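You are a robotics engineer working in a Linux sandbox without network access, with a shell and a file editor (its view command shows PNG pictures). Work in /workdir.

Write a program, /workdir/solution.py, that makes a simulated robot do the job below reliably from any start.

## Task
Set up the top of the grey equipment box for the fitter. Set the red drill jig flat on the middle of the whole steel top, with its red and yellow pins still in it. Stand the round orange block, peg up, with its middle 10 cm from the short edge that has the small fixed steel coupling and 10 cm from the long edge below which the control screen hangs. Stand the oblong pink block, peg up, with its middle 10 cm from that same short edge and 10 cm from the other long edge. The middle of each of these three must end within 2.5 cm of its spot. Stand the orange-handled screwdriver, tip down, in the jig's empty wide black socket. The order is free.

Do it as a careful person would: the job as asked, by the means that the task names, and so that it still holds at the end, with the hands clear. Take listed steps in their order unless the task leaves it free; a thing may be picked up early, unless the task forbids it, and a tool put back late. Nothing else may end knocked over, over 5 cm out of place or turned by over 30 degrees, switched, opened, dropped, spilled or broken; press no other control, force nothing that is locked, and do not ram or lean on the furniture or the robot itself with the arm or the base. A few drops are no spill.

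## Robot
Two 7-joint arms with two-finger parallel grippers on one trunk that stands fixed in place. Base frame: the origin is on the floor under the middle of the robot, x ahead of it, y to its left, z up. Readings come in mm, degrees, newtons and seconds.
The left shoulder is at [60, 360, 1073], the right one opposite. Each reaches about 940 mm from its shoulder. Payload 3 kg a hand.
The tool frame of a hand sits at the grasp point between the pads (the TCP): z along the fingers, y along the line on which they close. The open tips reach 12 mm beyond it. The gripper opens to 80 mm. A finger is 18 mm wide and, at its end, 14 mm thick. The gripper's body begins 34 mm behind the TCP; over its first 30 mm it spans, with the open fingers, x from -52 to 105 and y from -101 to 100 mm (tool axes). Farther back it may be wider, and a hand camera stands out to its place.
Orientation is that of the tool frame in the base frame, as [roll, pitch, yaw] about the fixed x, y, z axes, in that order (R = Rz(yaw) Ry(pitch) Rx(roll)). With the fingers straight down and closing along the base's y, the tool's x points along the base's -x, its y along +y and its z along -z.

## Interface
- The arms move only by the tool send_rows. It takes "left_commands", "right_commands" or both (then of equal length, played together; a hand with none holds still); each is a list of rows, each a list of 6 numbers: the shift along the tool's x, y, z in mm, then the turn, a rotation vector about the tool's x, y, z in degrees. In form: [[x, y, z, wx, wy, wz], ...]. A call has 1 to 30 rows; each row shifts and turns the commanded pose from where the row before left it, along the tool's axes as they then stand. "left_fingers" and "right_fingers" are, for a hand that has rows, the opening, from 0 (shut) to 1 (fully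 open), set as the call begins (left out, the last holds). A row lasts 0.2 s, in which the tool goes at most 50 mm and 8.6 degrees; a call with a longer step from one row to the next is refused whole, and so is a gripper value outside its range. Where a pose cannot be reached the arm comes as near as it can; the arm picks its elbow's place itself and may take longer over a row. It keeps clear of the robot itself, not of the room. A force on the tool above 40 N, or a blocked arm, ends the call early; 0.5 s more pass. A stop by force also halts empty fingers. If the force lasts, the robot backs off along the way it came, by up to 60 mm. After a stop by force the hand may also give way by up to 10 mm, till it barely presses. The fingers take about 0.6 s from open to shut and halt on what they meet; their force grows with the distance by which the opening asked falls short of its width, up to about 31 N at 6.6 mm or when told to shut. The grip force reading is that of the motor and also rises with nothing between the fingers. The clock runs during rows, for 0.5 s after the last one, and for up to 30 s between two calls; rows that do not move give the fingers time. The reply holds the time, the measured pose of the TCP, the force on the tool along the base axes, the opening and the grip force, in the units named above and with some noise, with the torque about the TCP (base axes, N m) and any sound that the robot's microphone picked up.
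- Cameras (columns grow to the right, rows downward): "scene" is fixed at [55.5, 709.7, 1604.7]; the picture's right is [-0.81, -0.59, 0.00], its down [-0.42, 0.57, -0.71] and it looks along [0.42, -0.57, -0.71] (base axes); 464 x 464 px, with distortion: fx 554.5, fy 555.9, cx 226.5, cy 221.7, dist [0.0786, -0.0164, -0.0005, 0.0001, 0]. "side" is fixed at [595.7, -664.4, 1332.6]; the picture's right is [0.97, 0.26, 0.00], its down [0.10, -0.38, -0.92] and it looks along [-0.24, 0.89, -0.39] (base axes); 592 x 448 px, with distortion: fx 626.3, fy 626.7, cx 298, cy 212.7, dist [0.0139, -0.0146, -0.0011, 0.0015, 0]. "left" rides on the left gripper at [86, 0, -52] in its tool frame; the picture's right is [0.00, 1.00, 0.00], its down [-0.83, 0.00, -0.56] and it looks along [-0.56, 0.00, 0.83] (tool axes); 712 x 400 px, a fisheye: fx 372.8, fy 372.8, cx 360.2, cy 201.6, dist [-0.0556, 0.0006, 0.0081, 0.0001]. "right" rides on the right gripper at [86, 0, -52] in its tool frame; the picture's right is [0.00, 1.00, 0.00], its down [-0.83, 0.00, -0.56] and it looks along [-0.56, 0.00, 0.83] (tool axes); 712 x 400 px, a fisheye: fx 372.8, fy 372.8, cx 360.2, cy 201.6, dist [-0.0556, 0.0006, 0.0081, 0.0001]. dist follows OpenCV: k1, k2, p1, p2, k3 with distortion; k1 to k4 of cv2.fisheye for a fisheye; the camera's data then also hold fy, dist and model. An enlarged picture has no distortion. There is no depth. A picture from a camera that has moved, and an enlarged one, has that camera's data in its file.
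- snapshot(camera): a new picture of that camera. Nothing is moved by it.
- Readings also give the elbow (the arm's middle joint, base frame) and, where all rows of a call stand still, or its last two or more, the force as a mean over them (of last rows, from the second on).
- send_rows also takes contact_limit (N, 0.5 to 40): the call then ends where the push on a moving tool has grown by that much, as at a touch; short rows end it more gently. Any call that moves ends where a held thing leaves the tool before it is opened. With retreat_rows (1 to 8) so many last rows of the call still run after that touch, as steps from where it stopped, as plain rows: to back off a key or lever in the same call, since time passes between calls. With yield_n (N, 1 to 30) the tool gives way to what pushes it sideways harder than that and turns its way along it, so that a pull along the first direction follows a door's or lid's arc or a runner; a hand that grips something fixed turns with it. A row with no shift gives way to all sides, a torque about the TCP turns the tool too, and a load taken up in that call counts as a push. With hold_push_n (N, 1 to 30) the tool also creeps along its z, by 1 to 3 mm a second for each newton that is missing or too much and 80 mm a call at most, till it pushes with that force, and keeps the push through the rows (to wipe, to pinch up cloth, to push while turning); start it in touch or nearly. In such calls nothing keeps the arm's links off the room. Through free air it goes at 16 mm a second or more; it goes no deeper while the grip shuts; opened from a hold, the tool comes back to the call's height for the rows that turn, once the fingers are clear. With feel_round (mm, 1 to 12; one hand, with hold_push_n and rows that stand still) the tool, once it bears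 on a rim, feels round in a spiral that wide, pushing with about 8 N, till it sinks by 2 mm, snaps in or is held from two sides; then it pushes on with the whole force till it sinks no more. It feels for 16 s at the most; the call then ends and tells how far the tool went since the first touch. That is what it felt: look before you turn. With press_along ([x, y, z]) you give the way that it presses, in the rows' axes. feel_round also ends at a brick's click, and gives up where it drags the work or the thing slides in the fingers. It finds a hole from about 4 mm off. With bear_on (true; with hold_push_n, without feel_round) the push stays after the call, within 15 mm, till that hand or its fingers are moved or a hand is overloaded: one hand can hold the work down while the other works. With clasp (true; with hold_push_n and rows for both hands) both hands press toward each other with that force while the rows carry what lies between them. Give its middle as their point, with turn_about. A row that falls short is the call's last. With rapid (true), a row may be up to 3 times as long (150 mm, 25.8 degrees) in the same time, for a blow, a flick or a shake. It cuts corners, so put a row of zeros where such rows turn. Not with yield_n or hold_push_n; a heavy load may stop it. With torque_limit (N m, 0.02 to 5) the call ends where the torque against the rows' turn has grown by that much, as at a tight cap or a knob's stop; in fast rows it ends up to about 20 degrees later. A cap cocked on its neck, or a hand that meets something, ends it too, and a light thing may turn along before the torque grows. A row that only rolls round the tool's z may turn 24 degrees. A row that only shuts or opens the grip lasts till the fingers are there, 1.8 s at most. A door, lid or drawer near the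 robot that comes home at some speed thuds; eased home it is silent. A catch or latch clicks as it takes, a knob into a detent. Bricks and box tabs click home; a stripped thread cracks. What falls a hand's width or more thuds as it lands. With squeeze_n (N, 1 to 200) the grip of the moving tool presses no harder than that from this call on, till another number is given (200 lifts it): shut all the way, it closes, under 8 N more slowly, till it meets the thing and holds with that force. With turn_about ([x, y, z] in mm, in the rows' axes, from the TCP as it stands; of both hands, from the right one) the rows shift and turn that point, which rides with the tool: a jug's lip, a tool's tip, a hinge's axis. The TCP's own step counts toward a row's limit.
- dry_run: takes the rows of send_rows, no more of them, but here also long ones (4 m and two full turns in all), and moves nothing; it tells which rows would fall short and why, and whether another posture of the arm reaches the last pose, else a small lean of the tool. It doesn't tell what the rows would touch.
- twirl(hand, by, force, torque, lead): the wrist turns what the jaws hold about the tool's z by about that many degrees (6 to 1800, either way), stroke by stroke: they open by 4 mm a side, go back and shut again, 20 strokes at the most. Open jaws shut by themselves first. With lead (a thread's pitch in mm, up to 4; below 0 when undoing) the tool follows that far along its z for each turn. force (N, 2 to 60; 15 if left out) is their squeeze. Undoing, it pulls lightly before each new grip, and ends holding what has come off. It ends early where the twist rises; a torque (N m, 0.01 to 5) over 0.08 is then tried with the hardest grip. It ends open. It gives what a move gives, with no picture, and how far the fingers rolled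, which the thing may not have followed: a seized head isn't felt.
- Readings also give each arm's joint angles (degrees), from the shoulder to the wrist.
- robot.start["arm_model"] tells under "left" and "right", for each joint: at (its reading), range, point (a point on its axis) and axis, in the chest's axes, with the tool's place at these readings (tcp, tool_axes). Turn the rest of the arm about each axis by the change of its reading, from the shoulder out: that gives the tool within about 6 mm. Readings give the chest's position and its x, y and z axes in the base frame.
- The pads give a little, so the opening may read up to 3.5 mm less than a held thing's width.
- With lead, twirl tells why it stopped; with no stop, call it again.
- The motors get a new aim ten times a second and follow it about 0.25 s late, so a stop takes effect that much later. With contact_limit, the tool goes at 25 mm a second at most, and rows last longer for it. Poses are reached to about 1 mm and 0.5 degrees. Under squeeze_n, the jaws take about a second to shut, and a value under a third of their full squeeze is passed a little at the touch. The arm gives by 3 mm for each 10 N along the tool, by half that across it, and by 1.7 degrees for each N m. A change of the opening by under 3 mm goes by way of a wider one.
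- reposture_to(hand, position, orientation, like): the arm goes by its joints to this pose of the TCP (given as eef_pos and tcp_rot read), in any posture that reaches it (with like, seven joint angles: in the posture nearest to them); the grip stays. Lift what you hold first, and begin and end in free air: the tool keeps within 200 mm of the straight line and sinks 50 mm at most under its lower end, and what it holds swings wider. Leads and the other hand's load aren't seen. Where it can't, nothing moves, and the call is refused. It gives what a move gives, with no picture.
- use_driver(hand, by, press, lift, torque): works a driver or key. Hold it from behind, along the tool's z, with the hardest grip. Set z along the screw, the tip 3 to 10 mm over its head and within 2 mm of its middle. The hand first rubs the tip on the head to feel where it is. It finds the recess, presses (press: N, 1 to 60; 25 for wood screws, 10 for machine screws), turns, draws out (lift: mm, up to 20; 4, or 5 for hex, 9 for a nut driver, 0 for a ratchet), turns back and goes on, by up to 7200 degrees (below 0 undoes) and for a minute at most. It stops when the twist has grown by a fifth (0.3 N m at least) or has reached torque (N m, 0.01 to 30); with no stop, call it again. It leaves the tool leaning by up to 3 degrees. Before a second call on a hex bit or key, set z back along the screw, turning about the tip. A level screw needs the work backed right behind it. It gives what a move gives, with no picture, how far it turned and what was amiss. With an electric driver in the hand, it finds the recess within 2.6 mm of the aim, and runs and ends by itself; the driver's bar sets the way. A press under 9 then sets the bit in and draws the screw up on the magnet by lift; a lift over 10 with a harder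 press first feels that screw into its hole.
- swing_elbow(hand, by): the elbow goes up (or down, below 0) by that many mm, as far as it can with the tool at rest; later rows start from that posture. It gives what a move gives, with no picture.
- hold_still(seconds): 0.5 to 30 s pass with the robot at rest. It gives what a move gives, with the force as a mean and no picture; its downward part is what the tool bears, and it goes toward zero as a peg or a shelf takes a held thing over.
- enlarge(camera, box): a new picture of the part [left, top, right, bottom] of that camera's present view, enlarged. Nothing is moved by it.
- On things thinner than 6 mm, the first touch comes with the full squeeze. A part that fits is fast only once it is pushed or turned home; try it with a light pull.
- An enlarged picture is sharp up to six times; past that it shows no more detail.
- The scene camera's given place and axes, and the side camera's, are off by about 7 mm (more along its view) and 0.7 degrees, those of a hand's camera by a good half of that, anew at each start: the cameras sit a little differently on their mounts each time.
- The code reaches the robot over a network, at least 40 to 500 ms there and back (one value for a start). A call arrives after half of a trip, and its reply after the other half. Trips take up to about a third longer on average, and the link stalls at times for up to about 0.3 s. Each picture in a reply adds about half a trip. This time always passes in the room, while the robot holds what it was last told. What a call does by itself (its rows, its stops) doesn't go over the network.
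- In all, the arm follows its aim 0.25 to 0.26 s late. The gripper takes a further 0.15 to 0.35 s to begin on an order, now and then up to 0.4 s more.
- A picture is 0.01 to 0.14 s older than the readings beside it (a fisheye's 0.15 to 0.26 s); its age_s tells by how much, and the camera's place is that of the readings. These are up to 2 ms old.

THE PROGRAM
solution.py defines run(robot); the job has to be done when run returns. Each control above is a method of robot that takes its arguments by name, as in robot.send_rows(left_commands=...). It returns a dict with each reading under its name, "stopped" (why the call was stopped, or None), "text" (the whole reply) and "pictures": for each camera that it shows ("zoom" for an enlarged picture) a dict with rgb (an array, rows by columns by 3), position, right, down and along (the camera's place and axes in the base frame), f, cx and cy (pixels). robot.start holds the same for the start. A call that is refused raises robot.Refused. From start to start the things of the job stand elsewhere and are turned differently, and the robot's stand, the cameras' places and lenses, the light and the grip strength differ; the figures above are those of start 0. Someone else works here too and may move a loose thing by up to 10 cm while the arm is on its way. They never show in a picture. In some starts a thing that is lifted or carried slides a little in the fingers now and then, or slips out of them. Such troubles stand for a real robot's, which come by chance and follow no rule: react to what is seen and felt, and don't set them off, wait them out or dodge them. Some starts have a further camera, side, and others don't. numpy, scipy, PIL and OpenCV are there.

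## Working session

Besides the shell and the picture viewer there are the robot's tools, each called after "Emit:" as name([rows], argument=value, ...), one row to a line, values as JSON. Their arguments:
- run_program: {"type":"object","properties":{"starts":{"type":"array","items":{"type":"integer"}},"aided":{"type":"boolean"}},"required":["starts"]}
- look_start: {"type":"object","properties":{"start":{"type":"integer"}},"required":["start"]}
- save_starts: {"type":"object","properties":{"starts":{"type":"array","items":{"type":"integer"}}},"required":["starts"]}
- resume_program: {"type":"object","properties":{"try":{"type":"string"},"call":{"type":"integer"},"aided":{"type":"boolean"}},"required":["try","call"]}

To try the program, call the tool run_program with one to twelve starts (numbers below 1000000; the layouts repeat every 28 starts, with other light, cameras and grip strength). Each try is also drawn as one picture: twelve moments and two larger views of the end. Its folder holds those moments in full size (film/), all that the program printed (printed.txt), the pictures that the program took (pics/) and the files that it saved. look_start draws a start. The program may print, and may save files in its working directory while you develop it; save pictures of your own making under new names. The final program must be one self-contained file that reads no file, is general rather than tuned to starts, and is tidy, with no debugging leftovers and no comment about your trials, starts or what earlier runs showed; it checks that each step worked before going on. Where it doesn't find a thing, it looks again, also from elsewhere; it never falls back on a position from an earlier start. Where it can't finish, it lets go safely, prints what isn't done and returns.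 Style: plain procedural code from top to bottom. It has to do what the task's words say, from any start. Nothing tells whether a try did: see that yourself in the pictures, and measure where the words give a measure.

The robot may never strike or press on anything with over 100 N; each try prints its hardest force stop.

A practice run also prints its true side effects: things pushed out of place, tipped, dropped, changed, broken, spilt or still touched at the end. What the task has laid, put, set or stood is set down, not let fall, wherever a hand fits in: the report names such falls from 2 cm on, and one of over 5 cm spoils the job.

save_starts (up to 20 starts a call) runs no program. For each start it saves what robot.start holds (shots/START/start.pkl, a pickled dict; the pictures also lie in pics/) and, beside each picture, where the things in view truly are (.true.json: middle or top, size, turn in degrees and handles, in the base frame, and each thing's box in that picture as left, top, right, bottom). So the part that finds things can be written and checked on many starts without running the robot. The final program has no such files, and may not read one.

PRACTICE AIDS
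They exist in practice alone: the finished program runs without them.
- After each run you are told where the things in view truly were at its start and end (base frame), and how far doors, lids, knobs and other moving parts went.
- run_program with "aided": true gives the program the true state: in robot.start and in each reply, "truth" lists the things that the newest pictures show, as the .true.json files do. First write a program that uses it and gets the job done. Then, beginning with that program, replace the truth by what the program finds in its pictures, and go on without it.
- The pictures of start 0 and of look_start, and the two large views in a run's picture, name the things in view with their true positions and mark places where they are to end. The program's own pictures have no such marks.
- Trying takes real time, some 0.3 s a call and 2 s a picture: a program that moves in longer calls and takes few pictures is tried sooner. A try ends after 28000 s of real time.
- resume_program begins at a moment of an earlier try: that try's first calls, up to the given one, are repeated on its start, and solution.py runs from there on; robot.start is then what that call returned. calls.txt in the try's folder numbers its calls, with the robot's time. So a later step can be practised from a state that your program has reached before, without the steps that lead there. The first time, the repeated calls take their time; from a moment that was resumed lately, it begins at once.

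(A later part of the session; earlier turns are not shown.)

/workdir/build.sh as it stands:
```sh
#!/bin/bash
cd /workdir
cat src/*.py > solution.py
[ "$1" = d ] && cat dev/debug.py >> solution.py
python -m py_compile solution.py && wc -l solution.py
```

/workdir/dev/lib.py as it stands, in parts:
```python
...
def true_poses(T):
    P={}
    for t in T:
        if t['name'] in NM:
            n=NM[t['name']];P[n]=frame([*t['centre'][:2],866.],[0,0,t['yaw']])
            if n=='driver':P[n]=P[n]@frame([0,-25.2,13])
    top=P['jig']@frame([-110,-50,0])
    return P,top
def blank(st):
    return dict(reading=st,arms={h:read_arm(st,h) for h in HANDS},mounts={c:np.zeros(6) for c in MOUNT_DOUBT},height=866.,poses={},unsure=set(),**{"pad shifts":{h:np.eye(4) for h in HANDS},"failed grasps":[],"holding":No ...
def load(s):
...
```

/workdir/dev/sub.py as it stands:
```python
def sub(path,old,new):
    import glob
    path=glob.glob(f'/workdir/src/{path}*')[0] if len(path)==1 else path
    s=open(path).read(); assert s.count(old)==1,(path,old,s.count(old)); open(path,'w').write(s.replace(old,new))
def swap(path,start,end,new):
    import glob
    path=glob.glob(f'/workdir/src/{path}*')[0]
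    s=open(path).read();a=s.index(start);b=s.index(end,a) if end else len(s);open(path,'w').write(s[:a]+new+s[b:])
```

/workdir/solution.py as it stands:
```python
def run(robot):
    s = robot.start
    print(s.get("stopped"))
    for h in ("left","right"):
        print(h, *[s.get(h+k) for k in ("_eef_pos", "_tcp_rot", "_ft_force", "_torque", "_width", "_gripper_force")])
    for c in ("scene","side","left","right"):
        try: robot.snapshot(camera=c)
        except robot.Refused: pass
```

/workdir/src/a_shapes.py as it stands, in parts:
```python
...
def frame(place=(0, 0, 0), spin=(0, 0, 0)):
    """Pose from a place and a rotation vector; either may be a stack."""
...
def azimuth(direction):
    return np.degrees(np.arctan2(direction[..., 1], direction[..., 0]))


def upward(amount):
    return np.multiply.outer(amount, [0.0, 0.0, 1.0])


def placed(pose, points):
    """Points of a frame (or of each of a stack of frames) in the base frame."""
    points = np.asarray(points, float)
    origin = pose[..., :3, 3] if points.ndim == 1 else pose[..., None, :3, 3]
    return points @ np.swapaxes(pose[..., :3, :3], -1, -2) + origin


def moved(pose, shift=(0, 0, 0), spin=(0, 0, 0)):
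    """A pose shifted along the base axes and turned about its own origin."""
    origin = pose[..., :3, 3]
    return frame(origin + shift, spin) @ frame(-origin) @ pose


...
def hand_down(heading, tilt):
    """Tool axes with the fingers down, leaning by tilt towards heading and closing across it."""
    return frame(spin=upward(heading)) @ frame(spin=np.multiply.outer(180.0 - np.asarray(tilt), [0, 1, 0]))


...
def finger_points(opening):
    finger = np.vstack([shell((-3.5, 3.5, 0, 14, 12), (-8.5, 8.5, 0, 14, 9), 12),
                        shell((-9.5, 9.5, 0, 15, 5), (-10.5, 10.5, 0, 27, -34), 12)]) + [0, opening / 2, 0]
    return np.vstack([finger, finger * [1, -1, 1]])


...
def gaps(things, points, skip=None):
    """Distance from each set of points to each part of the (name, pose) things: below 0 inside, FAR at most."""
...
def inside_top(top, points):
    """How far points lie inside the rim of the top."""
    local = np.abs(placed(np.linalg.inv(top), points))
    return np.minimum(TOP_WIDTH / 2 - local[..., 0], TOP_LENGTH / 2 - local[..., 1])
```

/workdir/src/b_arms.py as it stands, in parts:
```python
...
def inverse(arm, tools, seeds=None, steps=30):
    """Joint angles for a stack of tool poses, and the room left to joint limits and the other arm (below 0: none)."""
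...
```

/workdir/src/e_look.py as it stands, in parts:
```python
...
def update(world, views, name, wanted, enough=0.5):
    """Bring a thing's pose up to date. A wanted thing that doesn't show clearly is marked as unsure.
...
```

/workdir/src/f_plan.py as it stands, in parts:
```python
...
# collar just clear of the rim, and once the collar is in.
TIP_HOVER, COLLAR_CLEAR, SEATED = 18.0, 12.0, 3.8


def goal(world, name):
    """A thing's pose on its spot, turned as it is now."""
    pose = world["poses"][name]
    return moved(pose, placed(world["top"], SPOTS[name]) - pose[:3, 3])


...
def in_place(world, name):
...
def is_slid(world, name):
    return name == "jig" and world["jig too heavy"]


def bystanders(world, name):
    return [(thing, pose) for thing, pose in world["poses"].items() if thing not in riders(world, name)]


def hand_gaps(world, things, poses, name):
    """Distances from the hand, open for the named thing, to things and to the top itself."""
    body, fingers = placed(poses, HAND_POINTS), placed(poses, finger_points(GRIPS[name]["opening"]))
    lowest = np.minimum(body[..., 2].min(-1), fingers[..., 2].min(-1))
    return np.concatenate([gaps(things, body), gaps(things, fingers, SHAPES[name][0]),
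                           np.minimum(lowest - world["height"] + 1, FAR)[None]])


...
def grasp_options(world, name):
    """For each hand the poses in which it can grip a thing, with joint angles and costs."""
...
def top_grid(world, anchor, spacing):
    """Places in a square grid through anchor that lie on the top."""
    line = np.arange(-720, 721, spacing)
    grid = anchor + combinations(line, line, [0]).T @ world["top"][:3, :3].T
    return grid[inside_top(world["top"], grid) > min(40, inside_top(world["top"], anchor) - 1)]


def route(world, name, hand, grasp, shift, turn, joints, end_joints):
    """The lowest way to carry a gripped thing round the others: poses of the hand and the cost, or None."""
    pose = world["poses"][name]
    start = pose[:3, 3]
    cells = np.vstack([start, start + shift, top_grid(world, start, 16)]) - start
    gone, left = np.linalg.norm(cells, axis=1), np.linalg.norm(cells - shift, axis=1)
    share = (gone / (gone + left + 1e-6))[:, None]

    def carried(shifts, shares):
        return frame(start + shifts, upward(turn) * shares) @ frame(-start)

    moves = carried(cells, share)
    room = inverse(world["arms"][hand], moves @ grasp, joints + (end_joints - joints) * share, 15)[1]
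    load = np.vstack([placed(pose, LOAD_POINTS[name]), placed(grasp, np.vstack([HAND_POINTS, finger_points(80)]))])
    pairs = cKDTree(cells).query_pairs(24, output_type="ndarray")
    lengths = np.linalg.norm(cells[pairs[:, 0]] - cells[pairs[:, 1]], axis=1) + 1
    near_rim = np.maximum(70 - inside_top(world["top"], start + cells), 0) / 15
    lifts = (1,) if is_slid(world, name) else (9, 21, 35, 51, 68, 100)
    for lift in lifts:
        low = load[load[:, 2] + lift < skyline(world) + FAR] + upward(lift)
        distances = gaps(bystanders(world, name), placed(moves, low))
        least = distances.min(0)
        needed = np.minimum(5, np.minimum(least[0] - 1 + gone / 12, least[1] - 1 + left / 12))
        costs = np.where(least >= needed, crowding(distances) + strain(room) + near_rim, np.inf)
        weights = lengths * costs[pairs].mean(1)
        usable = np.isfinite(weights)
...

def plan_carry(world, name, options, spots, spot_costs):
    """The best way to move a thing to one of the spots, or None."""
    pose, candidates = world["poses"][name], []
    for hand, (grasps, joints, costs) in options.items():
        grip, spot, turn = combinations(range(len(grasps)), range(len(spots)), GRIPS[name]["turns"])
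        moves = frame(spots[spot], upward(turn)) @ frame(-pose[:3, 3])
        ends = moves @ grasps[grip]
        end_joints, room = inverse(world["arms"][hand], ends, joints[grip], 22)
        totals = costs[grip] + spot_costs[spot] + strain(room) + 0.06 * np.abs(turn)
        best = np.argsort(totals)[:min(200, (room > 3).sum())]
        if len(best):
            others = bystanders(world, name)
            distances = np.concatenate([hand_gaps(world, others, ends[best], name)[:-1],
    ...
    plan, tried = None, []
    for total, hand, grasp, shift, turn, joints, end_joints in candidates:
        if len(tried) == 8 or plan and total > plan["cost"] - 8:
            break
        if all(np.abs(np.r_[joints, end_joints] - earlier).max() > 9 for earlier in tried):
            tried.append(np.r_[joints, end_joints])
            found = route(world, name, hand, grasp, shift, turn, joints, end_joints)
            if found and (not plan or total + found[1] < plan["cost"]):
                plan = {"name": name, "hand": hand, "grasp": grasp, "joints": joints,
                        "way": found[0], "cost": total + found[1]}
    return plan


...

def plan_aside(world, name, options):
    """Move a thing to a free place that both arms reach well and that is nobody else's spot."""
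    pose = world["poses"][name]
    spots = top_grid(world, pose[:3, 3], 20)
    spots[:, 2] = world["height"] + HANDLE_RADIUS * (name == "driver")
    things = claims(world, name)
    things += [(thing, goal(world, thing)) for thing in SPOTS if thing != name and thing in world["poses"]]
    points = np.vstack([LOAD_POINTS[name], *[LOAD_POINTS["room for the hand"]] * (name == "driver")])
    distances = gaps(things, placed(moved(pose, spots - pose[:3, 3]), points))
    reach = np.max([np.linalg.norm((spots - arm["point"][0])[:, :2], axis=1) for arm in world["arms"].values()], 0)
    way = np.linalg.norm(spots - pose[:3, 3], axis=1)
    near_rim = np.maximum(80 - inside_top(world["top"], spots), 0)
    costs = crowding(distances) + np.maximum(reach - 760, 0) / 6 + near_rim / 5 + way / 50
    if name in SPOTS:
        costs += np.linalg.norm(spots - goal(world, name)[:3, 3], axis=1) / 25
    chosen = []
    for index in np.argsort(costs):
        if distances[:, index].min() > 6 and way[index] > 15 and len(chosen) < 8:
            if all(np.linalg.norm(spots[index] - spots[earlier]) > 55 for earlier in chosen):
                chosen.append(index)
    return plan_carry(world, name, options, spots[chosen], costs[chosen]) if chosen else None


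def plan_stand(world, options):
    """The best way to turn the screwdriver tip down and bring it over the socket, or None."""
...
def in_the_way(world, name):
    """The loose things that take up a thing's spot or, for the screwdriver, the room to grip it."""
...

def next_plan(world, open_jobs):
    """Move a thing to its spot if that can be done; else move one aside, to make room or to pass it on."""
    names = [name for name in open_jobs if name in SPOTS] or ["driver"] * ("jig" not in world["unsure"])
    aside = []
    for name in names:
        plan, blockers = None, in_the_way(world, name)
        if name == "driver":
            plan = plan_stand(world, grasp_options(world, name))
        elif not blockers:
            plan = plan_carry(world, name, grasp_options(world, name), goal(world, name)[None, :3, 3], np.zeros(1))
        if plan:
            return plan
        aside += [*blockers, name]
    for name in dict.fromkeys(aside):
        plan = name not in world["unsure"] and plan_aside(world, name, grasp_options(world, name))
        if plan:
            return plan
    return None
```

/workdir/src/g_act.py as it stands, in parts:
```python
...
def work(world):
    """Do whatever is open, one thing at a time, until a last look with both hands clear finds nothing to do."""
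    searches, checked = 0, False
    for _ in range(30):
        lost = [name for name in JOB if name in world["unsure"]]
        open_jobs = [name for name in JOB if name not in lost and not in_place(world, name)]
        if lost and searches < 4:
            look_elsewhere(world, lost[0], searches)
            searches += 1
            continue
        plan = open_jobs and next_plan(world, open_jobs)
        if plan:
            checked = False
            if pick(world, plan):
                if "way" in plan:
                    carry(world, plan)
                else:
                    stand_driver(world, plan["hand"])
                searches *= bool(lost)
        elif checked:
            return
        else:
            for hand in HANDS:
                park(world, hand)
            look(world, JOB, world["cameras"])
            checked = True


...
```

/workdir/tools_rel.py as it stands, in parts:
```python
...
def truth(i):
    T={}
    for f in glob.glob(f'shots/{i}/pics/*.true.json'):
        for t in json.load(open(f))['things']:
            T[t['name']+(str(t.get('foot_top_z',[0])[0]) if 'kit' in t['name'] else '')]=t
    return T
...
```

Emit:
resume_program(try="042_start415", call=99)

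```text
start 415: the program ran to its end; ended at 193 s after 4 calls; force stops 0; side effects: none; picture: runs/043_start415/film.png
truly, at the start (base frame, mm): drill jig middle [862.0, 140.0, 887.0], turned 0.0 degrees; equipment box top top [752.0, 40.0, 866.0], turned 0.0 degrees; round locating nest middle [578.0, 360.0, 907.0], turned 0.0 degrees; oblong locating nest middle [917.0, 365.0, 907.0], turned 1.0 degrees; torque driver middle [602.0, 90.0, 879.0], turned 0.0 degrees; jig's bush socket top [862.0, 205.0, 867.0], turned 0.0 degrees; sealed kit pack middle [743.0, 355.0, 906.0], turned 1.0 degrees; sealed kit pack middle [741.0, 355.0, 879.0], turned 0.0 degrees; coupling dust cap middle [748.0, -215.0, 909.0], turned 0.0 degrees; pendant stop button middle [509.0, -30.0, 803.0], slid to 0.0 (shut 0.0, open 5.0); yellow locating pin middle [862.0, 140.0, 911.0], turned 0.0 degrees
truly, at the end (base frame, mm): drill jig middle [753.0, 92.0, 887.0], turned 0.0 degrees; equipment box top top [752.0, 40.0, 866.0], turned 0.0 degrees; round locating nest middle [628.0, -153.0, 907.0], turned 0.0 degrees; oblong locating nest middle [917.0, 358.0, 907.0], turned 1.0 degrees; torque driver middle [602.0, 90.0, 879.0], turned 0.0 degrees; jig's bush socket top [754.0, 157.0, 867.0], turned 0.0 degrees; sealed kit pack middle [743.0, 355.0, 906.0], turned 1.0 degrees; sealed kit pack middle [741.0, 355.0, 879.0], turned 0.0 degrees; yellow locating pin middle [753.0, 92.0, 911.0], turned 0.0 degrees; red locating pin middle [753.0, 27.0, 919.0], turned 0.0 degrees; equipment box door middle [966.0, 172.0, 569.0], turned to 0.0 degrees (shut 0.0, open 110.0)
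truly, parts that move: pendant stop button slides from 0 (shut) to 5 (open) mm: 0 at the start, 0 to 0 on the way, 0 at the end; pendant power switch turns from 0 (shut) to 90 (open) degrees: 90 at the start, 90 to 90 on the way, 90 at the end; equipment box isolator turns from 0 (shut) to 90 (open) degrees: 90 at the start, 90 to 90 on the way, 90 at the end; equipment box door turns from 0 (shut) to 110 (open) degrees: 0 at the start, 0 to 0 on the way, 0 at the end
stopped in row 9 (left hand): the held thing left the tool; the commanded pose is now the measured one
left [914.8, 365.1, 957.7] [180.0, 19.9, -178.9] [0.6, 0.0, 0.1] [-0.02, 0.01, 0.03] 0.3 29.9
right [420.0, -399.9, 1266.1] [-179.9, 24.8, -123.3] [-0.1, 0.6, -0.2] [-0.05, 0.0, 0.0] 79.6 0.1
```

```bash
cd /workdir; ./build.sh; ls shots | sort -n | tr '\n' ' '; ls dev; cat tools_rel.py | head -20; ls dev/*.py | xargs wc -l | tail -30; nproc
```

```text
1454 solution.py
0 1 2 3 4 5 6 7 8 9 10 11 12 13 14 15 16 17 18 19 20 21 22 23 24 25 26 27 28 29 30 31 32 33 34 35 36 37 38 39 an.sh
base.py
chk.py
debug.py
ends.py
ex1.py
ex2.py
ex3.py
ex4.py
ex5.py
find.py
kin.py
lg.sh
lib.py
probe.py
replay.py
shapes.py
sheet.py
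show.py
sub.py
t1.py
t10.py
t11.py
t12.py
t13.py
t14.py
t15.py
t2.py
t2all.sh
t3.py
t4.py
t5.py
t6.py
t7.py
t8.py
t9.py
t_col.py
t_dims.py
t_find.py
t_over.py
t_pad.py
t_pv.py
t_sheet.py
vis.py
import json,glob,pickle,os,numpy as np
def truth(i):
    T={}
    for f in glob.glob(f'shots/{i}/pics/*.true.json'):
        for t in json.load(open(f))['things']:
            T[t['name']+(str(t.get('foot_top_z',[0])[0]) if 'kit' in t['name'] else '')]=t
    return T
if __name__=='__main__':
  for i in range(40):
    T=truth(i)
    b=T['equipment box top'];a=np.radians(b['yaw']);R=np.array([[np.cos(a),np.sin(a)],[-np.sin(a),np.cos(a)]])
    s=pickle.load(open(f'shots/{i}/start.pkl','rb'))
    o=f"{i} {b['top']} {b['yaw']} "
    for n in ['drill jig','round locating nest','oblong locating nest','torque driver','coupling dust cap']:
        if n in T: o+=' %s %d'%(np.round(R@(np.array(T[n]['centre'][:2])-b['top'][:2])).astype(int),(T[n]['yaw']-b['yaw']+180)%360-180)
    print(o, s['pictures']['scene']['position'].round(), round(s['pictures']['scene']['f']), s['pictures']['right']['f'],s['pictures']['left']['f'])
    8 dev/probe.py
   24 dev/replay.py
   39 dev/shapes.py
   19 dev/sheet.py
   13 dev/show.py
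    8 dev/sub.py
   22 dev/t1.py
   27 dev/t10.py
   26 dev/t11.py
   23 dev/t12.py
   35 dev/t13.py
   16 dev/t14.py
   10 dev/t15.py
   31 dev/t2.py
   14 dev/t3.py
   28 dev/t4.py
   19 dev/t5.py
   21 dev/t6.py
   14 dev/t7.py
   14 dev/t8.py
   24 dev/t9.py
   24 dev/t_col.py
   42 dev/t_dims.py
   19 dev/t_find.py
   16 dev/t_over.py
   41 dev/t_pad.py
   18 dev/t_pv.py
    7 dev/t_sheet.py
  130 dev/vis.py
 1217 total
2
```

```bash
cd /workdir; for t in 9 10 11 12 13; do echo "== t$t"; head -12 dev/t$t.py | cut -c1-220; done; python tools_rel.py | head -28 | cut -c1-90
```

```text
== t9
exec(open('dev/show.py').read().split("if __name__")[0])
rows={n:[] for n in('oblong','round','jig')}
for d in sorted(glob.glob('runs/01[245]_*')):
    fs=sorted(glob.glob(d+'/look*.pkl'))
    for f in fs[9::2]:
        W,V,T=loadlook(d[5:]+'',int(f[-6:-4])) if len(glob.glob(d+'*'))==1 else (None,[],None)
        for v in V:
            image=cv2.blur(v['image'],(2,2));some=image[::4,::4].reshape(-1,3);level=some.mean(1)
            grey=np.vstack([some[(level>60)&(level<220)&(np.ptp(some,axis=1)<0.3*level)],[128]*3]);wb=np.median(grey/grey.mean(1,keepdims=True),0)
            for n in rows:
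                if n not in T or (W['holding'] and n in W['holding'][1]):continue
                P=frame([*T[n]['centre'][:2],866],[0,0,T[n]['yaw']])
== t10
# displaced old pose: is the thing found again?
exec(open('dev/lib.py').read())
from multiprocessing import Pool
names=sys.argv[1].split(',')
def one(f):
    W0,V,T=pickle.load(open(f,'rb'));out=[]
    if 'top' not in W0 or not T:return out
    V=[dict(v,image=v['image'].astype(np.float32),blocked=v['blocked'].astype(np.float32)) for v in V]
    rng=np.random.default_rng(int(f[-6:-4]))
    for n in names:
        if W0['holding'] and n in W0['holding'][1] or n=='driver' and T[n]['tilt']>10:continue
        true=frame([*T[n]['centre'][:2],W0['height']],[0,0,T[n]['yaw']])
== t11
exec(open('dev/t3.py').read().split("if __name__")[0])
import re
from multiprocessing import Pool
def one(job):
    run,n=job
    W,V,T=loadlook(run,n)
    if 'holding' not in W or 'failed grasps' not in W:return None
    try:
        update(W,V,'driver',True)
        p=W['poses']['driver'];a=try_pose(W,V,'driver',p,(8,4,2,1.5))
        b=try_pose(W,V,'driver',p@frame(spin=upward(180)),(8,4,2,1.5))
    except Exception as e:return None
== t12
exec(open('dev/t3.py').read().split("if __name__")[0])
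import re
from multiprocessing import Pool
SHAPES['ends']=SHAPES['driver'][1:]
def ends(W,V,p):
    poses={**{k:v for k,v in W['poses'].items() if k not in W['unsure']},'driver':p,'ends':p}
    return fit(W,V,poses,['ends'],(2,),FIXED)['ends']
def one(job):
    run,n=job
    W,V,T=loadlook(run,n)
    if 'holding' not in W or 'failed grasps' not in W:return None
    update(W,V,'driver',True)
== t13
exec(open('dev/t3.py').read().split("if __name__")[0])
import json
from PIL import Image
D='runs/019_start237/pics/'
def pic(n):
    f=glob.glob(D+f'{n:03d}_*.png')[0];j=json.load(open(f[:-4]+'.json'));j={k:np.array(v) if isinstance(v,list) else v for k,v in j.items()}
    j['rgb']=np.asarray(Image.open(f).convert('RGB'));return f[:-4].split('_')[-1],j
def tool(j):
    x=-0.83*j['down']-0.56*j['along'];z=-0.56*j['down']+0.83*j['along'];x/=np.linalg.norm(x);z/=np.linalg.norm(z)
    T=frame(j['position']-86*x+52*z);T[:3,:3]=Rotation.from_matrix(np.c_[x,j['right'],z]).as_matrix();return T
def sethand(W,h,T):
    R=W['reading'];R[h+'_eef_pos']=T[:3,3];R[h+'_tcp_rot']=Rotation.from_matrix(T[:3,:3]).as_euler('xyz',degrees=True)
0 [479.0, 210.0, 866.0] -180.0  [110 100] 0 [-174  320] 0 [165 325] 1 [-150   50] 0 [  -4 
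1 [554.0, 293.0, 866.0] 0.0  [110 100] 0 [-174  320] 0 [165 325] 1 [-150   50] 0 [  -4 -25
2 [554.0, -23.0, 866.0] 0.0  [110 100] 0 [-174  320] 0 [165 325] 1 [-150   50] 0 [  -4 -25
3 [504.0, -34.0, 866.0] 0.0  [110 100] 0 [-174  320] 0 [165 325] 1 [-150   50] 0 [  -4 -25
4 [554.0, 294.0, 866.0] 0.0  [110 100] 0 [-174  320] 0 [165 325] 1 [-150   50] 0 [  -4 -25
5 [618.0, 40.0, 866.0] 0.0  [110 100] 0 [-174  320] 0 [165 325] 1 [-150   50] 0 [  -4 -255
6 [554.0, 267.0, 866.0] 0.0  [110 100] 0 [-174  320] 0 [165 325] 1 [-150   50] 0 [  -4 -25
7 [489.0, 40.0, 866.0] 0.0  [110 100] 0 [-174  320] 0 [165 325] 1 [-150   50] 0 [  -4 -255
8 [604.0, 197.0, 866.0] 0.0  [110 100] 0 [-174  320] 0 [165 325] 1 [-150   50] 0 [  -4 -25
9 [604.0, 145.0, 866.0] 0.0  [110 100] 0 [-174  320] 0 [165 325] 1 [-150   50] 0 [  -4 -25
10 [554.0, 6.0, 866.0] 0.0  [110 100] 0 [-174  320] 0 [165 325] 1 [-150   50] 0 [  -4 -255
11 [478.0, 40.0, 866.0] 0.0  [110 100] 0 [-174  320] 0 [165 325] 1 [-150   50] 0 [  -4 -25
12 [554.0, 166.0, 866.0] 0.0  [110 100] 0 [-174  320] 0 [165 325] 1 [-150   50] 0 [  -4 -2
13 [554.0, 86.0, 866.0] 0.0  [110 100] 0 [-174  320] 0 [165 325] 1 [-150   50] 0 [  -4 -25
14 [539.0, 40.0, 866.0] 0.0  [110 100] 0 [-174  320] 0 [165 325] 1 [-150   50] 0 [  -4 -25
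15 [554.0, 120.0, 866.0] 0.0  [110 100] 0 [-174  320] 0 [165 325] 1 [-150   50] 0 [  -4 -2
16 [604.0, 176.0, 866.0] 0.0  [110 100] 0 [-174  320] 0 [165 325] 1 [-150   50] 0 [  -4 -2
17 [604.0, -117.0, 866.0] 0.0  [110 100] 0 [-174  320] 0 [165 325] 1 [-150   50] 0 [  -4 -
18 [689.0, 40.0, 866.0] 0.0  [110 100] 0 [-174  320] 0 [165 325] 1 [-150   50] 0 [  -4 -25
19 [604.0, 187.0, 866.0] 0.0  [110 100] 0 [-174  320] 0 [165 325] 1 [-150   50] 0 [  -4 -2
20 [711.0, 40.0, 866.0] 0.0  [110 100] 0 [-174  320] 0 [165 325] 1 [-150   50] 0 [  -4 -25
21 [504.0, -127.0, 866.0] 0.0  [110 100] 0 [-174  320] 0 [165 325] 1 [-150   50] 0 [  -4 -
22 [584.0, 40.0, 866.0] 0.0  [110 100] 0 [-174  320] 0 [165 325] 1 [-150   50] 0 [  -4 -25
23 [752.0, 40.0, 866.0] 0.0  [110 100] 0 [-174  320] 0 [165 325] 1 [-150   50] 0 [  -4 -25
24 [554.0, 266.0, 866.0] 0.0  [110 100] 0 [-174  320] 0 [165 325] 1 [-150   50] 0 [  -4 -2
25 [507.0, 40.0, 866.0] 0.0  [110 100] 0 [-174  320] 0 [165 325] 1 [-150   50] 0 [  -4 -25
26 [554.0, -22.0, 866.0] 0.0  [110 100] 0 [-174  320] 0 [165 325] 1 [-150   50] 0 [  -4 -2
27 [554.0, 228.0, 866.0] 0.0  [110 100] 0 [-174  320] 0 [165 325] 1 [-150   50] 0 [  -4 -2
```

```bash
cd /workdir; cat > dev/plansim.py <<'E'
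# planning alone, from true poses with noise
exec(open('dev/lib.py').read())
from multiprocessing import Pool
def world_of(s,seed,push=0):
    st=pickle.load(open(f'/workdir/shots/{s}/start.pkl','rb'));W=blank(st);P,top=true_poses(truth(s).values())
    rng=np.random.default_rng(seed)
    P['packs']=top@frame([-10,265,0],[0,0,.5])
    for n in P:
        k=2.5 if n=='packs' else 1.
        P[n]=moved(P[n],[*rng.normal(0,k,2),0],[0,0,rng.normal(0,.5)])
    W.update(poses=P,top=moved(top,[*rng.normal(0,1,2),0]),middle=top[:3,3]);P['coupling']=top@frame(COUPLING);W['jig too heavy']=False
    for _ in range(200 if push else 0):
        n=push if isinstance(push,str) else rng.choice(JOB);a=rng.uniform(0,7);r=rng.uniform(40,100)
        q=moved(P[n],[r*np.cos(a),r*np.sin(a),0],[0,0,rng.uniform(-15,15)]);pts=placed(q,LOAD_POINTS[n])
        if gaps([(k,v) for k,v in P.items() if k!=n],pts).min()>5 and inside_top(top,pts).min()>5:P[n]=q;break
    return W
def over(W,p):
    """things under the load on the way"""
    n=p['name'];pts=placed(p['way']@np.linalg.inv(p['grasp'])@W['poses'][n],LOAD_POINTS[n]);pts=pts-upward(p['way'][0][2,3]-p['grasp'][2,3])+upward(2)
    return [t for t,q in bystanders(W,n) if gaps([(t,q)],pts).min()<0]
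def sim(job,verbose=False):
    W=world_of(*job);out=[];t0=time.time();worst=0
    for _ in range(12):
        todo=[n for n in JOB if not in_place(W,n)];p=next_plan(W,todo)
        if not p:out.append('NONE');break
        if 'way' not in p:out.append(f"stand{p['hand'][0]}");break
        n=p['name'];lift=p['way'][0][2,3]-p['grasp'][2,3];o=over(W,p);worst=max(worst,lift)
        M=frame(upward(-lift))@p['way'][-1]@np.linalg.inv(p['grasp']);W['poses'][n]=M@W['poses'][n]
        e=placed(np.linalg.inv(W['top']),W['poses'][n][:3,3])
        out.append(f"{n[:3]}{p['hand'][0].upper()}{lift:.0f}"+('' if in_place(W,n) else f"({e[0]:.0f},{e[1]:.0f})")+(('/'+'+'.join(x[:3] for x in o)) if o else '')+f"c{p['cost']:.0f}")
    return job,worst,' '.join(out),round(time.time()-t0)
if __name__=='__main__':
    L=eval(sys.argv[1]);N=int(sys.argv[2]);push=eval(sys.argv[3]) if len(sys.argv)>3 else 0
    with Pool(2) as pool:
        for j,w,o,t in pool.imap(sim,[(s,k+100*s,push) for s in L for k in range(N)]):print(j[:2],o,f'{t}s',flush=True)
E
export OMP_NUM_THREADS=1 OPENBLAS_NUM_THREADS=1; time python dev/plansim.py "[18,20,23]" 6
```

```text
(18, 1800) rouL9c18 jigL9c22 oblL21(44,-166)/jigc49 oblR9c13 standl 8s
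(18, 1801) rouL9c18 jigL9c22 oblL21(42,-165)/jigc49 oblR9c13 standl 9s
(18, 1802) rouL9c18 jigL9c22 oblL21(46,-165)/jigc49 oblR9c13 standl 8s
(18, 1803) rouL9c18 jigL9c22 oblL21(44,-164)/jigc50 oblR9c13 standl 9s
(18, 1804) rouL9c18 jigL9c22 oblL21(42,-165)/jigc49 oblR9c13 standl 8s
(18, 1805) rouL9c18 jigL9c22 oblL21(49,-163)/jigc49 oblR9c14 standl 9s
(20, 2000) rouL9c18 jigL9c24 oblL21(-35,-167)/jigc48 oblR9c16 standl 8s
(20, 2001) rouL9c18 jigL9c24 oblL9(-158,135)/pacc53 oblR35/jig+dric33 standl 13s
(20, 2002) rouL9c18 jigL9c24 oblL9(-156,134)/pacc53 oblR35/jig+dric33 standl 13s
(20, 2003) rouL9c18 jigL9c24 oblL21(-33,-165)/jigc48 oblR9c16 standl 9s
(20, 2004) rouL9c18 jigL9c24 oblL21(-33,-164)/jigc48 oblR9c17 standl 8s
(20, 2005) rouL9c18 jigL9c24 oblL21(-35,-165)/jig+pacc49 oblR9c16 standl 8s
(23, 2300) rouL9c18 jigL9c24 oblL35(-31,-164)/jigc73 oblR21c29 standl 7s
(23, 2301) rouL9c18 jigL9c24 oblL35(-34,-162)/jigc73 oblR21c29 standl 7s
(23, 2302) rouL9c18 jigL9c24 oblL68(-35,-163)/jig+dri+pacc91 oblR21c29 standl 9s
(23, 2303) rouL9c18 jigL9c24 oblL35(-56,-146)/jigc76 oblR21c29 standl 9s
(23, 2304) rouL9c18 jigL9c24 oblL68(-56,-146)/jig+dri+pacc92 oblR21c30 standl 10s
(23, 2305) rouL9c18 jigL9c24 oblL68(-54,-145)/jig+dri+pacc93 oblR21c29 standl 10s
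real	1m23.238s
user	2m35.097s
sys	0m3.747s
```

```bash
cd /workdir; cp -r src src_bak8; export OMP_NUM_THREADS=1 OPENBLAS_NUM_THREADS=1; python dev/plansim.py "range(28)" 1 | tee /tmp/base_plans.txt; cat dev/sub.py
```

```text
(0, 0) rouL9c18 jigR9c22 oblR9/pacc28 standl 6s
(1, 100) rouL9c21 jigL9c22 oblL9c15 standl 7s
(2, 200) rouR9c21 jigL9c22 oblL9c31 standl 6s
(3, 300) rouR9c26 jigL9c22 oblL9c19 standl 6s
(4, 400) rouL9c22 jigL9c22 oblL9c15 standl 6s
(5, 500) rouL9c22 jigL9c22 oblL9c33 standl 7s
(6, 600) rouL9c23 jigL9c22 oblL9c15 standl 6s
(7, 700) rouR9c27 jigL9c22 oblL9c15 standr 7s
(8, 800) rouL9c21 jigL9c22 oblL9/pacc16 standl 6s
(9, 900) rouL9c22 jigL9c22 oblL9/pacc17 standl 6s
(10, 1000) rouR9c20 jigL9c22 oblL9c20 standr 6s
(11, 1100) rouR9c29 jigL9c22 oblL9c15 standr 5s
(12, 1200) rouL9c27 jigL9c22 oblL9c15 standr 5s
(13, 1300) rouL9c30 jigL9c22 oblL9c15 standr 7s
(14, 1400) rouR9c21 jigL9c22 oblL9c16 standr 7s
(15, 1500) rouL9c28 jigL9c22 oblL9c16 standr 5s
(16, 1600) rouL9c22 jigL9c22 oblL9c15 standl 6s
(17, 1700) rouR9c19 jigL9c22 oblL9(148,54)c38 oblR9c14 standl 9s
(18, 1800) rouL9c18 jigL9c22 oblL21(44,-166)/jigc49 oblR9c13 standl 9s
(19, 1900) rouL9c21 jigL9c22 oblL9c15 standl 7s
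(20, 2000) rouL9c18 jigL9c24 oblL21(-35,-167)/jigc48 oblR9c16 standl 9s
(21, 2100) rouR9c29 jigL9c22 oblR9c29 standl 7s
(22, 2200) rouR9c25 jigL9c22 oblL9c20 standl 7s
(23, 2300) rouL9c18 jigL9c24 oblL35(-31,-164)/jigc73 oblR21c29 standl 8s
(24, 2400) rouL9c23 jigL9c22 oblL9c15 standl 6s
(25, 2500) rouR9c25 jigL9c22 oblL9c16 standl 6s
(26, 2600) rouR9c21 jigL9c22 oblL9c31 standl 6s
(27, 2700) rouL9c25 jigL9c22 oblL9c15 standl 5s
def sub(path,old,new):
    import glob
    path=glob.glob(f'/workdir/src/{path}*')[0] if len(path)==1 else path
    s=open(path).read(); assert s.count(old)==1,(path,old,s.count(old)); open(path,'w').write(s.replace(old,new))
def swap(path,start,end,new):
    import glob
    path=glob.glob(f'/workdir/src/{path}*')[0]
    s=open(path).read();a=s.index(start);b=s.index(end,a) if end else len(s);open(path,'w').write(s[:a]+new+s[b:])
```

```bash
cd /workdir; cat > /tmp/ed.py <<'E'
exec(open('dev/sub.py').read())
sub('f','''TIP_HOVER, COLLAR_CLEAR, SEATED = 18.0, 12.0, 3.8
''','''TIP_HOVER, COLLAR_CLEAR, SEATED = 18.0, 12.0, 3.8
# Heights to which a carry may lift a thing. At the lowest it passes over nothing, so a slip does no harm.
LIFTS = (9, 21, 35, 51, 68, 100)
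LOW = LIFTS[:1]
''')
sub('f','def route(world, name, hand, grasp, shift, turn, joints, end_joints):','def route(world, name, hand, grasp, shift, turn, joints, end_joints, lifts):')
sub('f','lifts = (1,) if is_slid(world, name) else (9, 21, 35, 51, 68, 100)','lifts = (1,) if is_slid(world, name) else lifts')
sub('f','def plan_carry(world, name, options, spots, spot_costs):','def plan_carry(world, name, spots, spot_costs, lifts):')
sub('f','''    for hand, (grasps, joints, costs) in options.items():
        grip, spot, turn''','''    for hand, (grasps, joints, costs) in grasp_options(world, name).items():
        grip, spot, turn''')
sub('f','route(world, name, hand, grasp, shift, turn, joints, end_joints)\n','route(world, name, hand, grasp, shift, turn, joints, end_joints, lifts)\n')
sub('f','''"joints": joints,
                        "way": found[0], "cost": total + found[1]}''','''"joints": joints,
                        "way": found[0], "end": moved(pose, shift, upward(turn)), "cost": total + found[1]}''')
sub('f','''def plan_aside(world, name, options):
    """Move a thing to a free place that both arms reach well and that is nobody else's spot."""''','''def free_places(world, name):
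    """A few places for a thing that both arms reach well and that are nobody else's spot, with their costs."""''')
sub('f','''    return plan_carry(world, name, options, spots[chosen], costs[chosen]) if chosen else None
''','''    return spots[chosen], costs[chosen]
''')
swap('f','def next_plan(',None,'''def plan_direct(world, name, lifts):
    """Carry a thing to its spot, if that is free."""
    if in_the_way(world, name):
        return None
    return plan_carry(world, name, goal(world, name)[None, :3, 3], np.zeros(1), lifts)


def plan_aside(world, name, lifts):
    """Carry a thing to a free place."""
    spots, costs = free_places(world, name)
    return plan_carry(world, name, spots, costs, lifts) if len(spots) else None


def after(world, plan):
    """The world as it would be once a carry is done."""
    return dict(world, poses={**world["poses"], plan["name"]: plan["end"]})


def plan_low(world, name):
    """Carry a block low to its spot, or to a place from which it can go on there just as low."""
    plan = plan_direct(world, name, LOW)
    if plan:
        return plan
    plan = plan_aside(world, name, LOW)
    return plan if plan and plan_direct(after(world, plan), name, LOW) else None


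def plan_lane(world, name):
    """Move the jig so that a block gets a low way: to its own spot if that will do, else to a free place."""
    if "jig" in world["unsure"] or in_place(world, "driver"):
        return None
    plan = None if in_place(world, "jig") else plan_direct(world, "jig", LOW)
    if plan and plan_low(after(world, plan), name):
        return plan
    for spot in free_places(world, "jig")[0]:
        if np.linalg.norm(spot - goal(world, "jig")[:3, 3]) > 30:
            plan = plan_carry(world, "jig", spot[None], np.zeros(1), LOW)
            if plan and plan_low(after(world, plan), name):
                return plan
    return None


def next_plan(world, open_jobs, keep_low):
    """Move a thing to its spot if that can be done; else move one aside, to make room or to pass it on.

    With keep_low, the jig rather gives way to a block than the block is lifted over anything.
    """
    for name in BLOCKS:
        if keep_low and name in open_jobs and not in_the_way(world, name):
            plan = plan_low(world, name) or plan_lane(world, name)
            if plan:
                return plan
    names = [name for name in open_jobs if name in SPOTS] or ["driver"] * ("jig" not in world["unsure"])
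    aside = []
    for name in names:
        plan = plan_direct(world, name, LIFTS) if name in SPOTS else plan_stand(world, grasp_options(world, name))
        if plan:
            return plan
        aside += [*in_the_way(world, name), name]
    for name in dict.fromkeys(aside):
        plan = name not in world["unsure"] and plan_aside(world, name, LIFTS)
        if plan:
            return plan
    return None
''')
sub('g','    for _ in range(30):\n        lost','    for turn in range(30):\n        lost')
sub('g','next_plan(world, open_jobs)','next_plan(world, open_jobs, turn < 16)')
sub('dev/plansim.py','p=next_plan(W,todo)','p=next_plan(W,todo,True)')
E
python /tmp/ed.py; export OMP_NUM_THREADS=1 OPENBLAS_NUM_THREADS=1; time python dev/plansim.py "[18,20,23,17]" 4
```

```text
(18, 1800) rouL9c18 jigL9(-11,49)c22 oblL9(-16,-166)c36 oblR9c14 jigL9c21 standl 21s
(18, 1801) rouL9c18 jigL9(-12,49)c22 oblL9(-18,-165)c34 oblR9c13 jigL9c21 standl 25s
(18, 1802) rouL9c18 jigL9(-10,48)c22 oblL9(-14,-165)c36 oblR9c13 jigL9c21 standl 22s
(18, 1803) rouL9c18 jigL9(-10,51)c22 oblL9(-16,-164)c37 oblR9c14 jigL9c21 standl 30s
(20, 2000) rouL9c18 jigL9(109,-10)c24 oblL9(-35,-167)c39 oblR9c13 jigL9c24 standl 49s
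(20, 2001) rouL9c18 jigL9(-31,90)c25 oblL9(-18,-165)/pacc37 oblR9c13 jigL9c22 standl 46s
(20, 2002) rouL9c18 jigL9(-32,88)c25 oblL9(-16,-166)/pacc37 oblR9c13 jigL9c22 standl 41s
(20, 2003) rouL9c18 jigL9(-30,90)c25 oblL9(-33,-165)c36 oblR9c13 jigL9c22 standl 41s
(23, 2300) rouL9c18 jigL9(-28,91)c28 oblL9(-51,-144)c55 oblR9c21 jigL9c22 standl 33s
(23, 2301) rouL9c18 jigL9(-30,93)c28 oblL9(-54,-142)c56 oblR9c21 jigL9c22 standl 31s
(23, 2302) rouL9c18 jigL9c24 oblL68(-35,-163)/jig+dri+pacc91 oblR9c25 standl 60s
(23, 2303) rouL9c18 jigL9(-32,90)c28 oblL9(4,-166)c59 oblR9c20 jigL9c22 standl 32s
(17, 1700) rouR9c19 jigL9c22 oblL9(148,54)c38 oblR9c14 standl 11s
(17, 1701) rouR9c19 jigL9c22 oblL9(147,74)c37 oblR9c14 standl 13s
(17, 1702) rouR9c19 jigL9c22 oblL9(146,74)c37 oblR9c14 standl 13s
(17, 1703) rouR9c19 jigL9c22 oblL9(146,55)c37 oblR9c13 standl 13s
real	4m3.299s
user	7m34.667s
sys	0m17.365s
```

```bash
cd /workdir; cat > /tmp/t.py <<'E'
exec(open('dev/plansim.py').read().split("if __name__")[0])
W=world_of(23,2302);W['poses']['round']=goal(W,'round');inv=np.linalg.inv(W['top'])
print({n:placed(inv,p[:3,3]) for n,p in W['poses'].items()})
_r=route
def route(world,name,hand,grasp,shift,turn,*a):
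    f=_r(world,name,hand,grasp,shift,turn,*a)
    if name=='oblong' and V:print('     ',hand,'h',round(float(azimuth(grasp[:3,1]))-90),'t',round(np.degrees(np.arcsin(-grasp[2,0]))),placed(np.linalg.inv(world['poses'][name]),grasp[:3,3]).round(),'to',placed(inv,world['poses'][name][:3,3]+shift)[:2].round(),turn,f and round(f[1]))
    return f
for k,s in enumerate(free_places(W,'jig')[0]):
    V=0
    p=plan_carry(W,'jig',s[None],np.zeros(1),LOW);print(placed(inv,s),bool(p))
    if p:
        V=k in(1,3,6)
        W2=after(W,p);q=plan_aside(W2,'oblong',LOW);print('  aside',q and placed(inv,q['end'][:3,3]),q and bool(plan_direct(after(W2,q),'oblong',LOW)))
E
export OMP_NUM_THREADS=1 OPENBLAS_NUM_THREADS=1; python /tmp/t.py
```

```text
{'jig': array([109.97,  50.01,   0.  ]), 'round': array([-125., -244.,    0.]), 'oblong': array([164.69, 277.1 ,   0.  ]), 'driver': array([-151.42,  -22.89,   13.  ]), 'packs': array([-10.46, 267.8 ,   0.  ]), 'coupling': array([  -4.51, -302.86,    0.  ])}
[-10.03 -89.99   0.  ] True
  aside None None
[-10.03 -29.99   0.  ] True
      left h 1 t 20 [-1.  0. 56.] to [-155. -143.] 0 None
      left h 1 t 20 [-1.  0. 52.] to [-155. -143.] -30 None
      left h 1 t 20 [-1.  0. 52.] to [-155.   97.] 0 None
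      left h 1 t 20 [-1.  0. 52.] to [-155. -143.] -90 None
      left h 1 t 20 [-1.  0. 52.] to [-155.   97.] 30 None
      left h 1 t 20 [-1.  0. 52.] to [-155.   97.] -30 None
      left h 1 t 20 [-1.  0. 52.] to [-155. -143.] -60 None
      left h 1 t 20 [-1.  0. 52.] to [-155.   97.] -60 None
  aside None None
[-10.03  30.01   0.  ] True
  aside None None
[ 49.97 -69.99   0.  ] True
      left h 1 t 20 [-1.  0. 52.] to [-135. -143.] -30 None
      left h 1 t 20 [-1.  0. 56.] to [-135. -143.] 0 None
      left h 1 t 20 [-1.  0. 52.] to [-155.   97.] 0 None
      left h 1 t 20 [-1.  0. 52.] to [-135. -143.] -90 None
      left h 1 t 20 [-1.  0. 52.] to [-155.   97.] 30 None
      left h 1 t 20 [-1.  0. 52.] to [-155.   97.] -30 None
      left h 1 t 20 [-1.  0. 52.] to [-155.   97.] -60 None
      left h 1 t 20 [-1.  0. 52.] to [-135.  157.] 0 None
  aside None None
[49.97 -9.99  0.  ] True
  aside None None
[-30.03  90.01   0.  ] True
  aside None None
[49.97 50.01  0.  ] True
      left h 1 t 20 [ 7.  0. 52.] to [ -55. -143.] 0 None
      left h 1 t 20 [-1.  0. 52.] to [ -55. -143.] -60 None
      left h 1 t 20 [-1.  0. 52.] to [   5. -163.] 0 None
      left h 1 t 20 [-1.  0. 52.] to [ -55. -143.] -90 None
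      left h 1 t 20 [-1.  0. 52.] to [   5. -163.] -30 None
      left h 1 t 20 [-1.  0. 52.] to [   5. -163.] -60 None
      left h 1 t 20 [-1.  0. 52.] to [-135. -143.] -30 None
      left h 1 t 20 [-1.  0. 52.] to [   5. -163.] -90 None
  aside None None
[109.97 -69.99   0.  ] True
  aside None None
```

```bash
cd /workdir; cat > /tmp/t.py <<'E'
exec(open('dev/plansim.py').read().split("if __name__")[0])
W=world_of(23,2302);W['poses']['round']=goal(W,'round');inv=np.linalg.inv(W['top']);A=W['arms']['left']
print(A['range'].T)
W['poses']['jig']=moved(goal(W,'jig'),[-10,-90,0])
G,J,C=grasp_options(W,'oblong')['left']
for g,j,c in sorted(zip(G,J,C),key=lambda t:t[2]):
    print('h',round(float(azimuth(g[:3,1]))-90),'t',round(np.degrees(np.arcsin(-g[2,0]))),placed(np.linalg.inv(W['poses']['oblong']),g[:3,3]).round(),j.round(),round(c))
g=G[C.argmin()];j=J[C.argmin()]
for dy in(0,-16,-32,-48,-64,-80,-96,-112,-128):
  for dx in (0,):
    m=frame([dx,dy,9]);q,r=inverse(A,(m@g)[None],j)
    load=np.vstack([placed(W['poses']['oblong'],LOAD_POINTS['oblong'])]);hand=placed(g,np.vstack([HAND_POINTS,finger_points(80)]))
    print(dy,q.round(),r.round(1),gaps(bystanders(W,'oblong'),placed(m,load)).min().round(1),gaps(bystanders(W,'oblong'),placed(m,hand)).min().round(1))
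print('flipped')
for t in(-10,-20,-27):
    gg=frame(g[:3,3])@hand_down(180,t)
    for s7 in(-135,135):
        s=j.copy();s[6]=s7;q,r=inverse(A,gg[None],s);print(t,q.round(),r.round(1),hand_gaps(W,W['poses'].items(),gg[None],'oblong').min().round(1))
E
export OMP_NUM_THREADS=1 OPENBLAS_NUM_THREADS=1; python /tmp/t.py
```

```text
[[-164.  -99. -164.    6. -164.  -33. -209.]
 [ 164.   99.  164.  174.  164.  179.  119.]]
h 1 t 20 [-1.  0. 52.] [-0. 61. -0. 52. -0. 47.  1.] 26
h 1 t 20 [ 7.  0. 52.] [-0. 65. -0. 45. -0. 51.  1.] 27
h 1 t 20 [-1.  0. 56.] [-0. 61. -0. 52. -0. 48.  1.] 27
h 1 t 20 [ 7.  0. 56.] [-0. 65. -0. 45. -0. 51.  1.] 27
h 1 t 20 [-1.  0. 48.] [-0. 61. -0. 52. -0. 47.  1.] 30
h 1 t 20 [ 7.  0. 48.] [-0. 65. -0. 45. -0. 50.  1.] 33
h -179 t -20 [-1.  0. 56.] [  -0.   61.   -0.   52.   -0.   48. -179.] 43
0 [[-0. 60. -0. 51. -0. 48.  1.]] [21.5] 3.6 16.0
-16 [[ 1. 60. -0. 51. -1. 48.  2.]] [21.4] 3.4 16.0
-32 [[ 2. 61. -0. 51. -1. 48.  4.]] [21.1] 3.1 16.0
-48 [[ 3. 61. -0. 51. -2. 49.  5.]] [20.5] 2.8 16.0
-64 [[ 4. 61. -0. 50. -2. 49.  7.]] [19.7] 2.6 16.0
-80 [[ 5. 62. -0. 49. -3. 50.  8.]] [18.5] 5.8 16.0
-96 [[ 7. 63. -0. 47. -3. 50.  9.]] [17.1] 10.0 23.3
-112 [[ 8. 64. -0. 45. -4. 51. 11.]] [15.1] 21.7 30.0
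-128 [[ 9. 65. -0. 43. -4. 53. 12.]] [12.7] 30.0 30.0
flipped
-10 [[  -0.   79.    0.   30.   -0.   76. -180.]] [-1.] 2.2
-10 [[  5.  78. -30.  30.  34.  74. 117.]] [-1.] 2.2
-20 [[  -1.   61.    1.   52.   -0.   47. -180.]] [21.6] -2.0
-20 [[ 23.  73. -54.  49.  59.  58. 117.]] [-1.] -2.0
-27 [[  -1.   56.    1.   63.   -1.   34. -180.]] [27.] -0.7
-27 [[ 29.  71. -56.  59.  67.  48. 117.]] [-1.] -0.7
```

```bash
cd /workdir; cat > /tmp/ed.py <<'E'
exec(open('dev/sub.py').read())
sub('f','''    cells = np.vstack([start, start + shift, top_grid(world, start, 16)]) - start
''','''    staggered = top_grid(world, start + world["top"][:3, :3] @ [8, 8, 0], 16)
    staggered = staggered[np.linalg.norm(staggered - start, axis=1) < 160]
    cells = np.vstack([start, start + shift, top_grid(world, start, 16), staggered]) - start
''')
E
python /tmp/ed.py; export OMP_NUM_THREADS=1 OPENBLAS_NUM_THREADS=1; time timeout 570 python dev/plansim.py "[23,20]" 10
```

```text
(23, 2300) rouL9c18 jigL9(-28,91)c28 oblL9(-51,-144)c55 oblR9c21 jigL9c22 standl 35s
(23, 2301) rouL9c18 jigL9(-30,93)c28 oblL9(-54,-142)c56 oblR9c21 jigL9c22 standl 35s
(23, 2302) rouL9c18 jigL9(-30,90)c27 oblL9(-55,-143)c58 oblR9c26 jigL9c22 standl 32s
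(23, 2303) rouL9c18 jigL9(-32,90)c28 oblL9(-56,-146)c57 oblR9c27 jigL9c22 standl 31s
(23, 2304) rouL9c18 jigL9(-32,90)c27 oblL9(-56,-146)c57 oblR9c27 jigL9c22 standl 30s
(23, 2305) rouL9c18 jigL9(-29,90)c27 oblL9(-54,-145)c58 oblR9c26 jigL9c22 standl 30s
(23, 2306) rouL9c18 jigL9(-30,88)c28 oblL9(-56,-148)c56 oblR9c27 jigL9c22 standl 34s
(23, 2307) rouL9c18 jigL9(-31,92)c28 oblL9(-55,-146)c57 oblR9c26 jigL9c22 standl 40s
(23, 2308) rouL9c18 jigL9(-33,89)c26 oblL9(-56,-144)c57 oblR9c27 jigL9c22 standl 39s
(23, 2309) rouL9c18 jigL9(-29,92)c27 oblL9(-54,-142)c57 oblR9c21 jigL9c22 standl 39s
(20, 2000) rouL9c18 jigL9(109,-10)c24 oblL9(-35,-167)c38 oblR9c13 jigL9c24 standl 46s
(20, 2001) rouL9c18 jigL9(-31,90)c25 oblL9(-18,-165)/pacc36 oblR9c13 jigL9c22 standl 42s
(20, 2002) rouL9c18 jigL9(-32,88)c25 oblL9(-16,-166)/pacc36 oblR9c13 jigL9c22 standl 42s
(20, 2003) rouL9c18 jigL9(-30,90)c25 oblL9(-33,-165)c35 oblR9c13 jigL9c22 standl 39s
(20, 2004) rouL9c18 jigL9(111,-29)c24 oblL9(-33,-164)c36 oblR9c13 jigL9c24 standl 38s
(20, 2005) rouL9c18 jigL9(112,-10)c24 oblL9(-35,-165)/pacc38 oblR9c13 jigL9c24 standl 39s
(20, 2006) rouL9c18 jigL9c24 jigL9(100,-60)c24 oblL9(-56,-146)c39 oblR9c17 jigL9c24 standl 76s
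(20, 2007) rouL9c18 jigL9c24 jigL9(100,-60)c24 oblL9(-54,-145)c39 oblR9c22 jigL9c24 standl 74s
(20, 2008) rouL9c18 jigL9(-32,88)c26 oblL9(-15,-146)c35 oblR9c13 jigL9c22 standl 39s
(20, 2009) rouL9c18 jigL9(-30,88)c25 oblL9(-17,-165)c35 oblR9c13 jigL9c22 standl 38s
real	6m50.658s
user	13m14.487s
sys	0m13.391s
```

```bash
cd /workdir; cat > /tmp/ed.py <<'E'
exec(open('dev/sub.py').read())
sub('f','''    plan = plan_aside(world, name, LOW)
    return plan if''','''    home, (spots, costs) = goal(world, name)[:3, 3], free_places(world, name)
    nearer = np.linalg.norm(spots - home, axis=1) < 0.75 * np.linalg.norm(world["poses"][name][:3, 3] - home)
    plan = plan_carry(world, name, spots[nearer], costs[nearer], LOW)
    return plan if''')
sub('f','''def plan_aside(world, name, lifts):
    """Carry a thing to a free place."""
    spots, costs = free_places(world, name)
    return plan_carry(world, name, spots, costs, lifts) if len(spots) else None


''','')
sub('f','plan_aside(world, name, LIFTS)','plan_carry(world, name, *free_places(world, name), LIFTS)')
sub('f','''    for hand, (grasps, joints, costs) in grasp_options(world, name).items():
        grip, spot, turn''','''    for hand, (grasps, joints, costs) in grasp_options(world, name).items() if len(spots) else ():
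        grip, spot, turn''')
E
python /tmp/ed.py; export OMP_NUM_THREADS=1 OPENBLAS_NUM_THREADS=1; (python dev/plansim.py "[20]" 10; python dev/plansim.py "[18,23]" 6; python dev/plansim.py "range(28)" 1) > /tmp/new_plans.txt 2>&1; cat /tmp/new_plans.txt
```

```text
Still running in the background as job /tmp/bash_jobs.1000/ba216f58774d (pid 10485).
```

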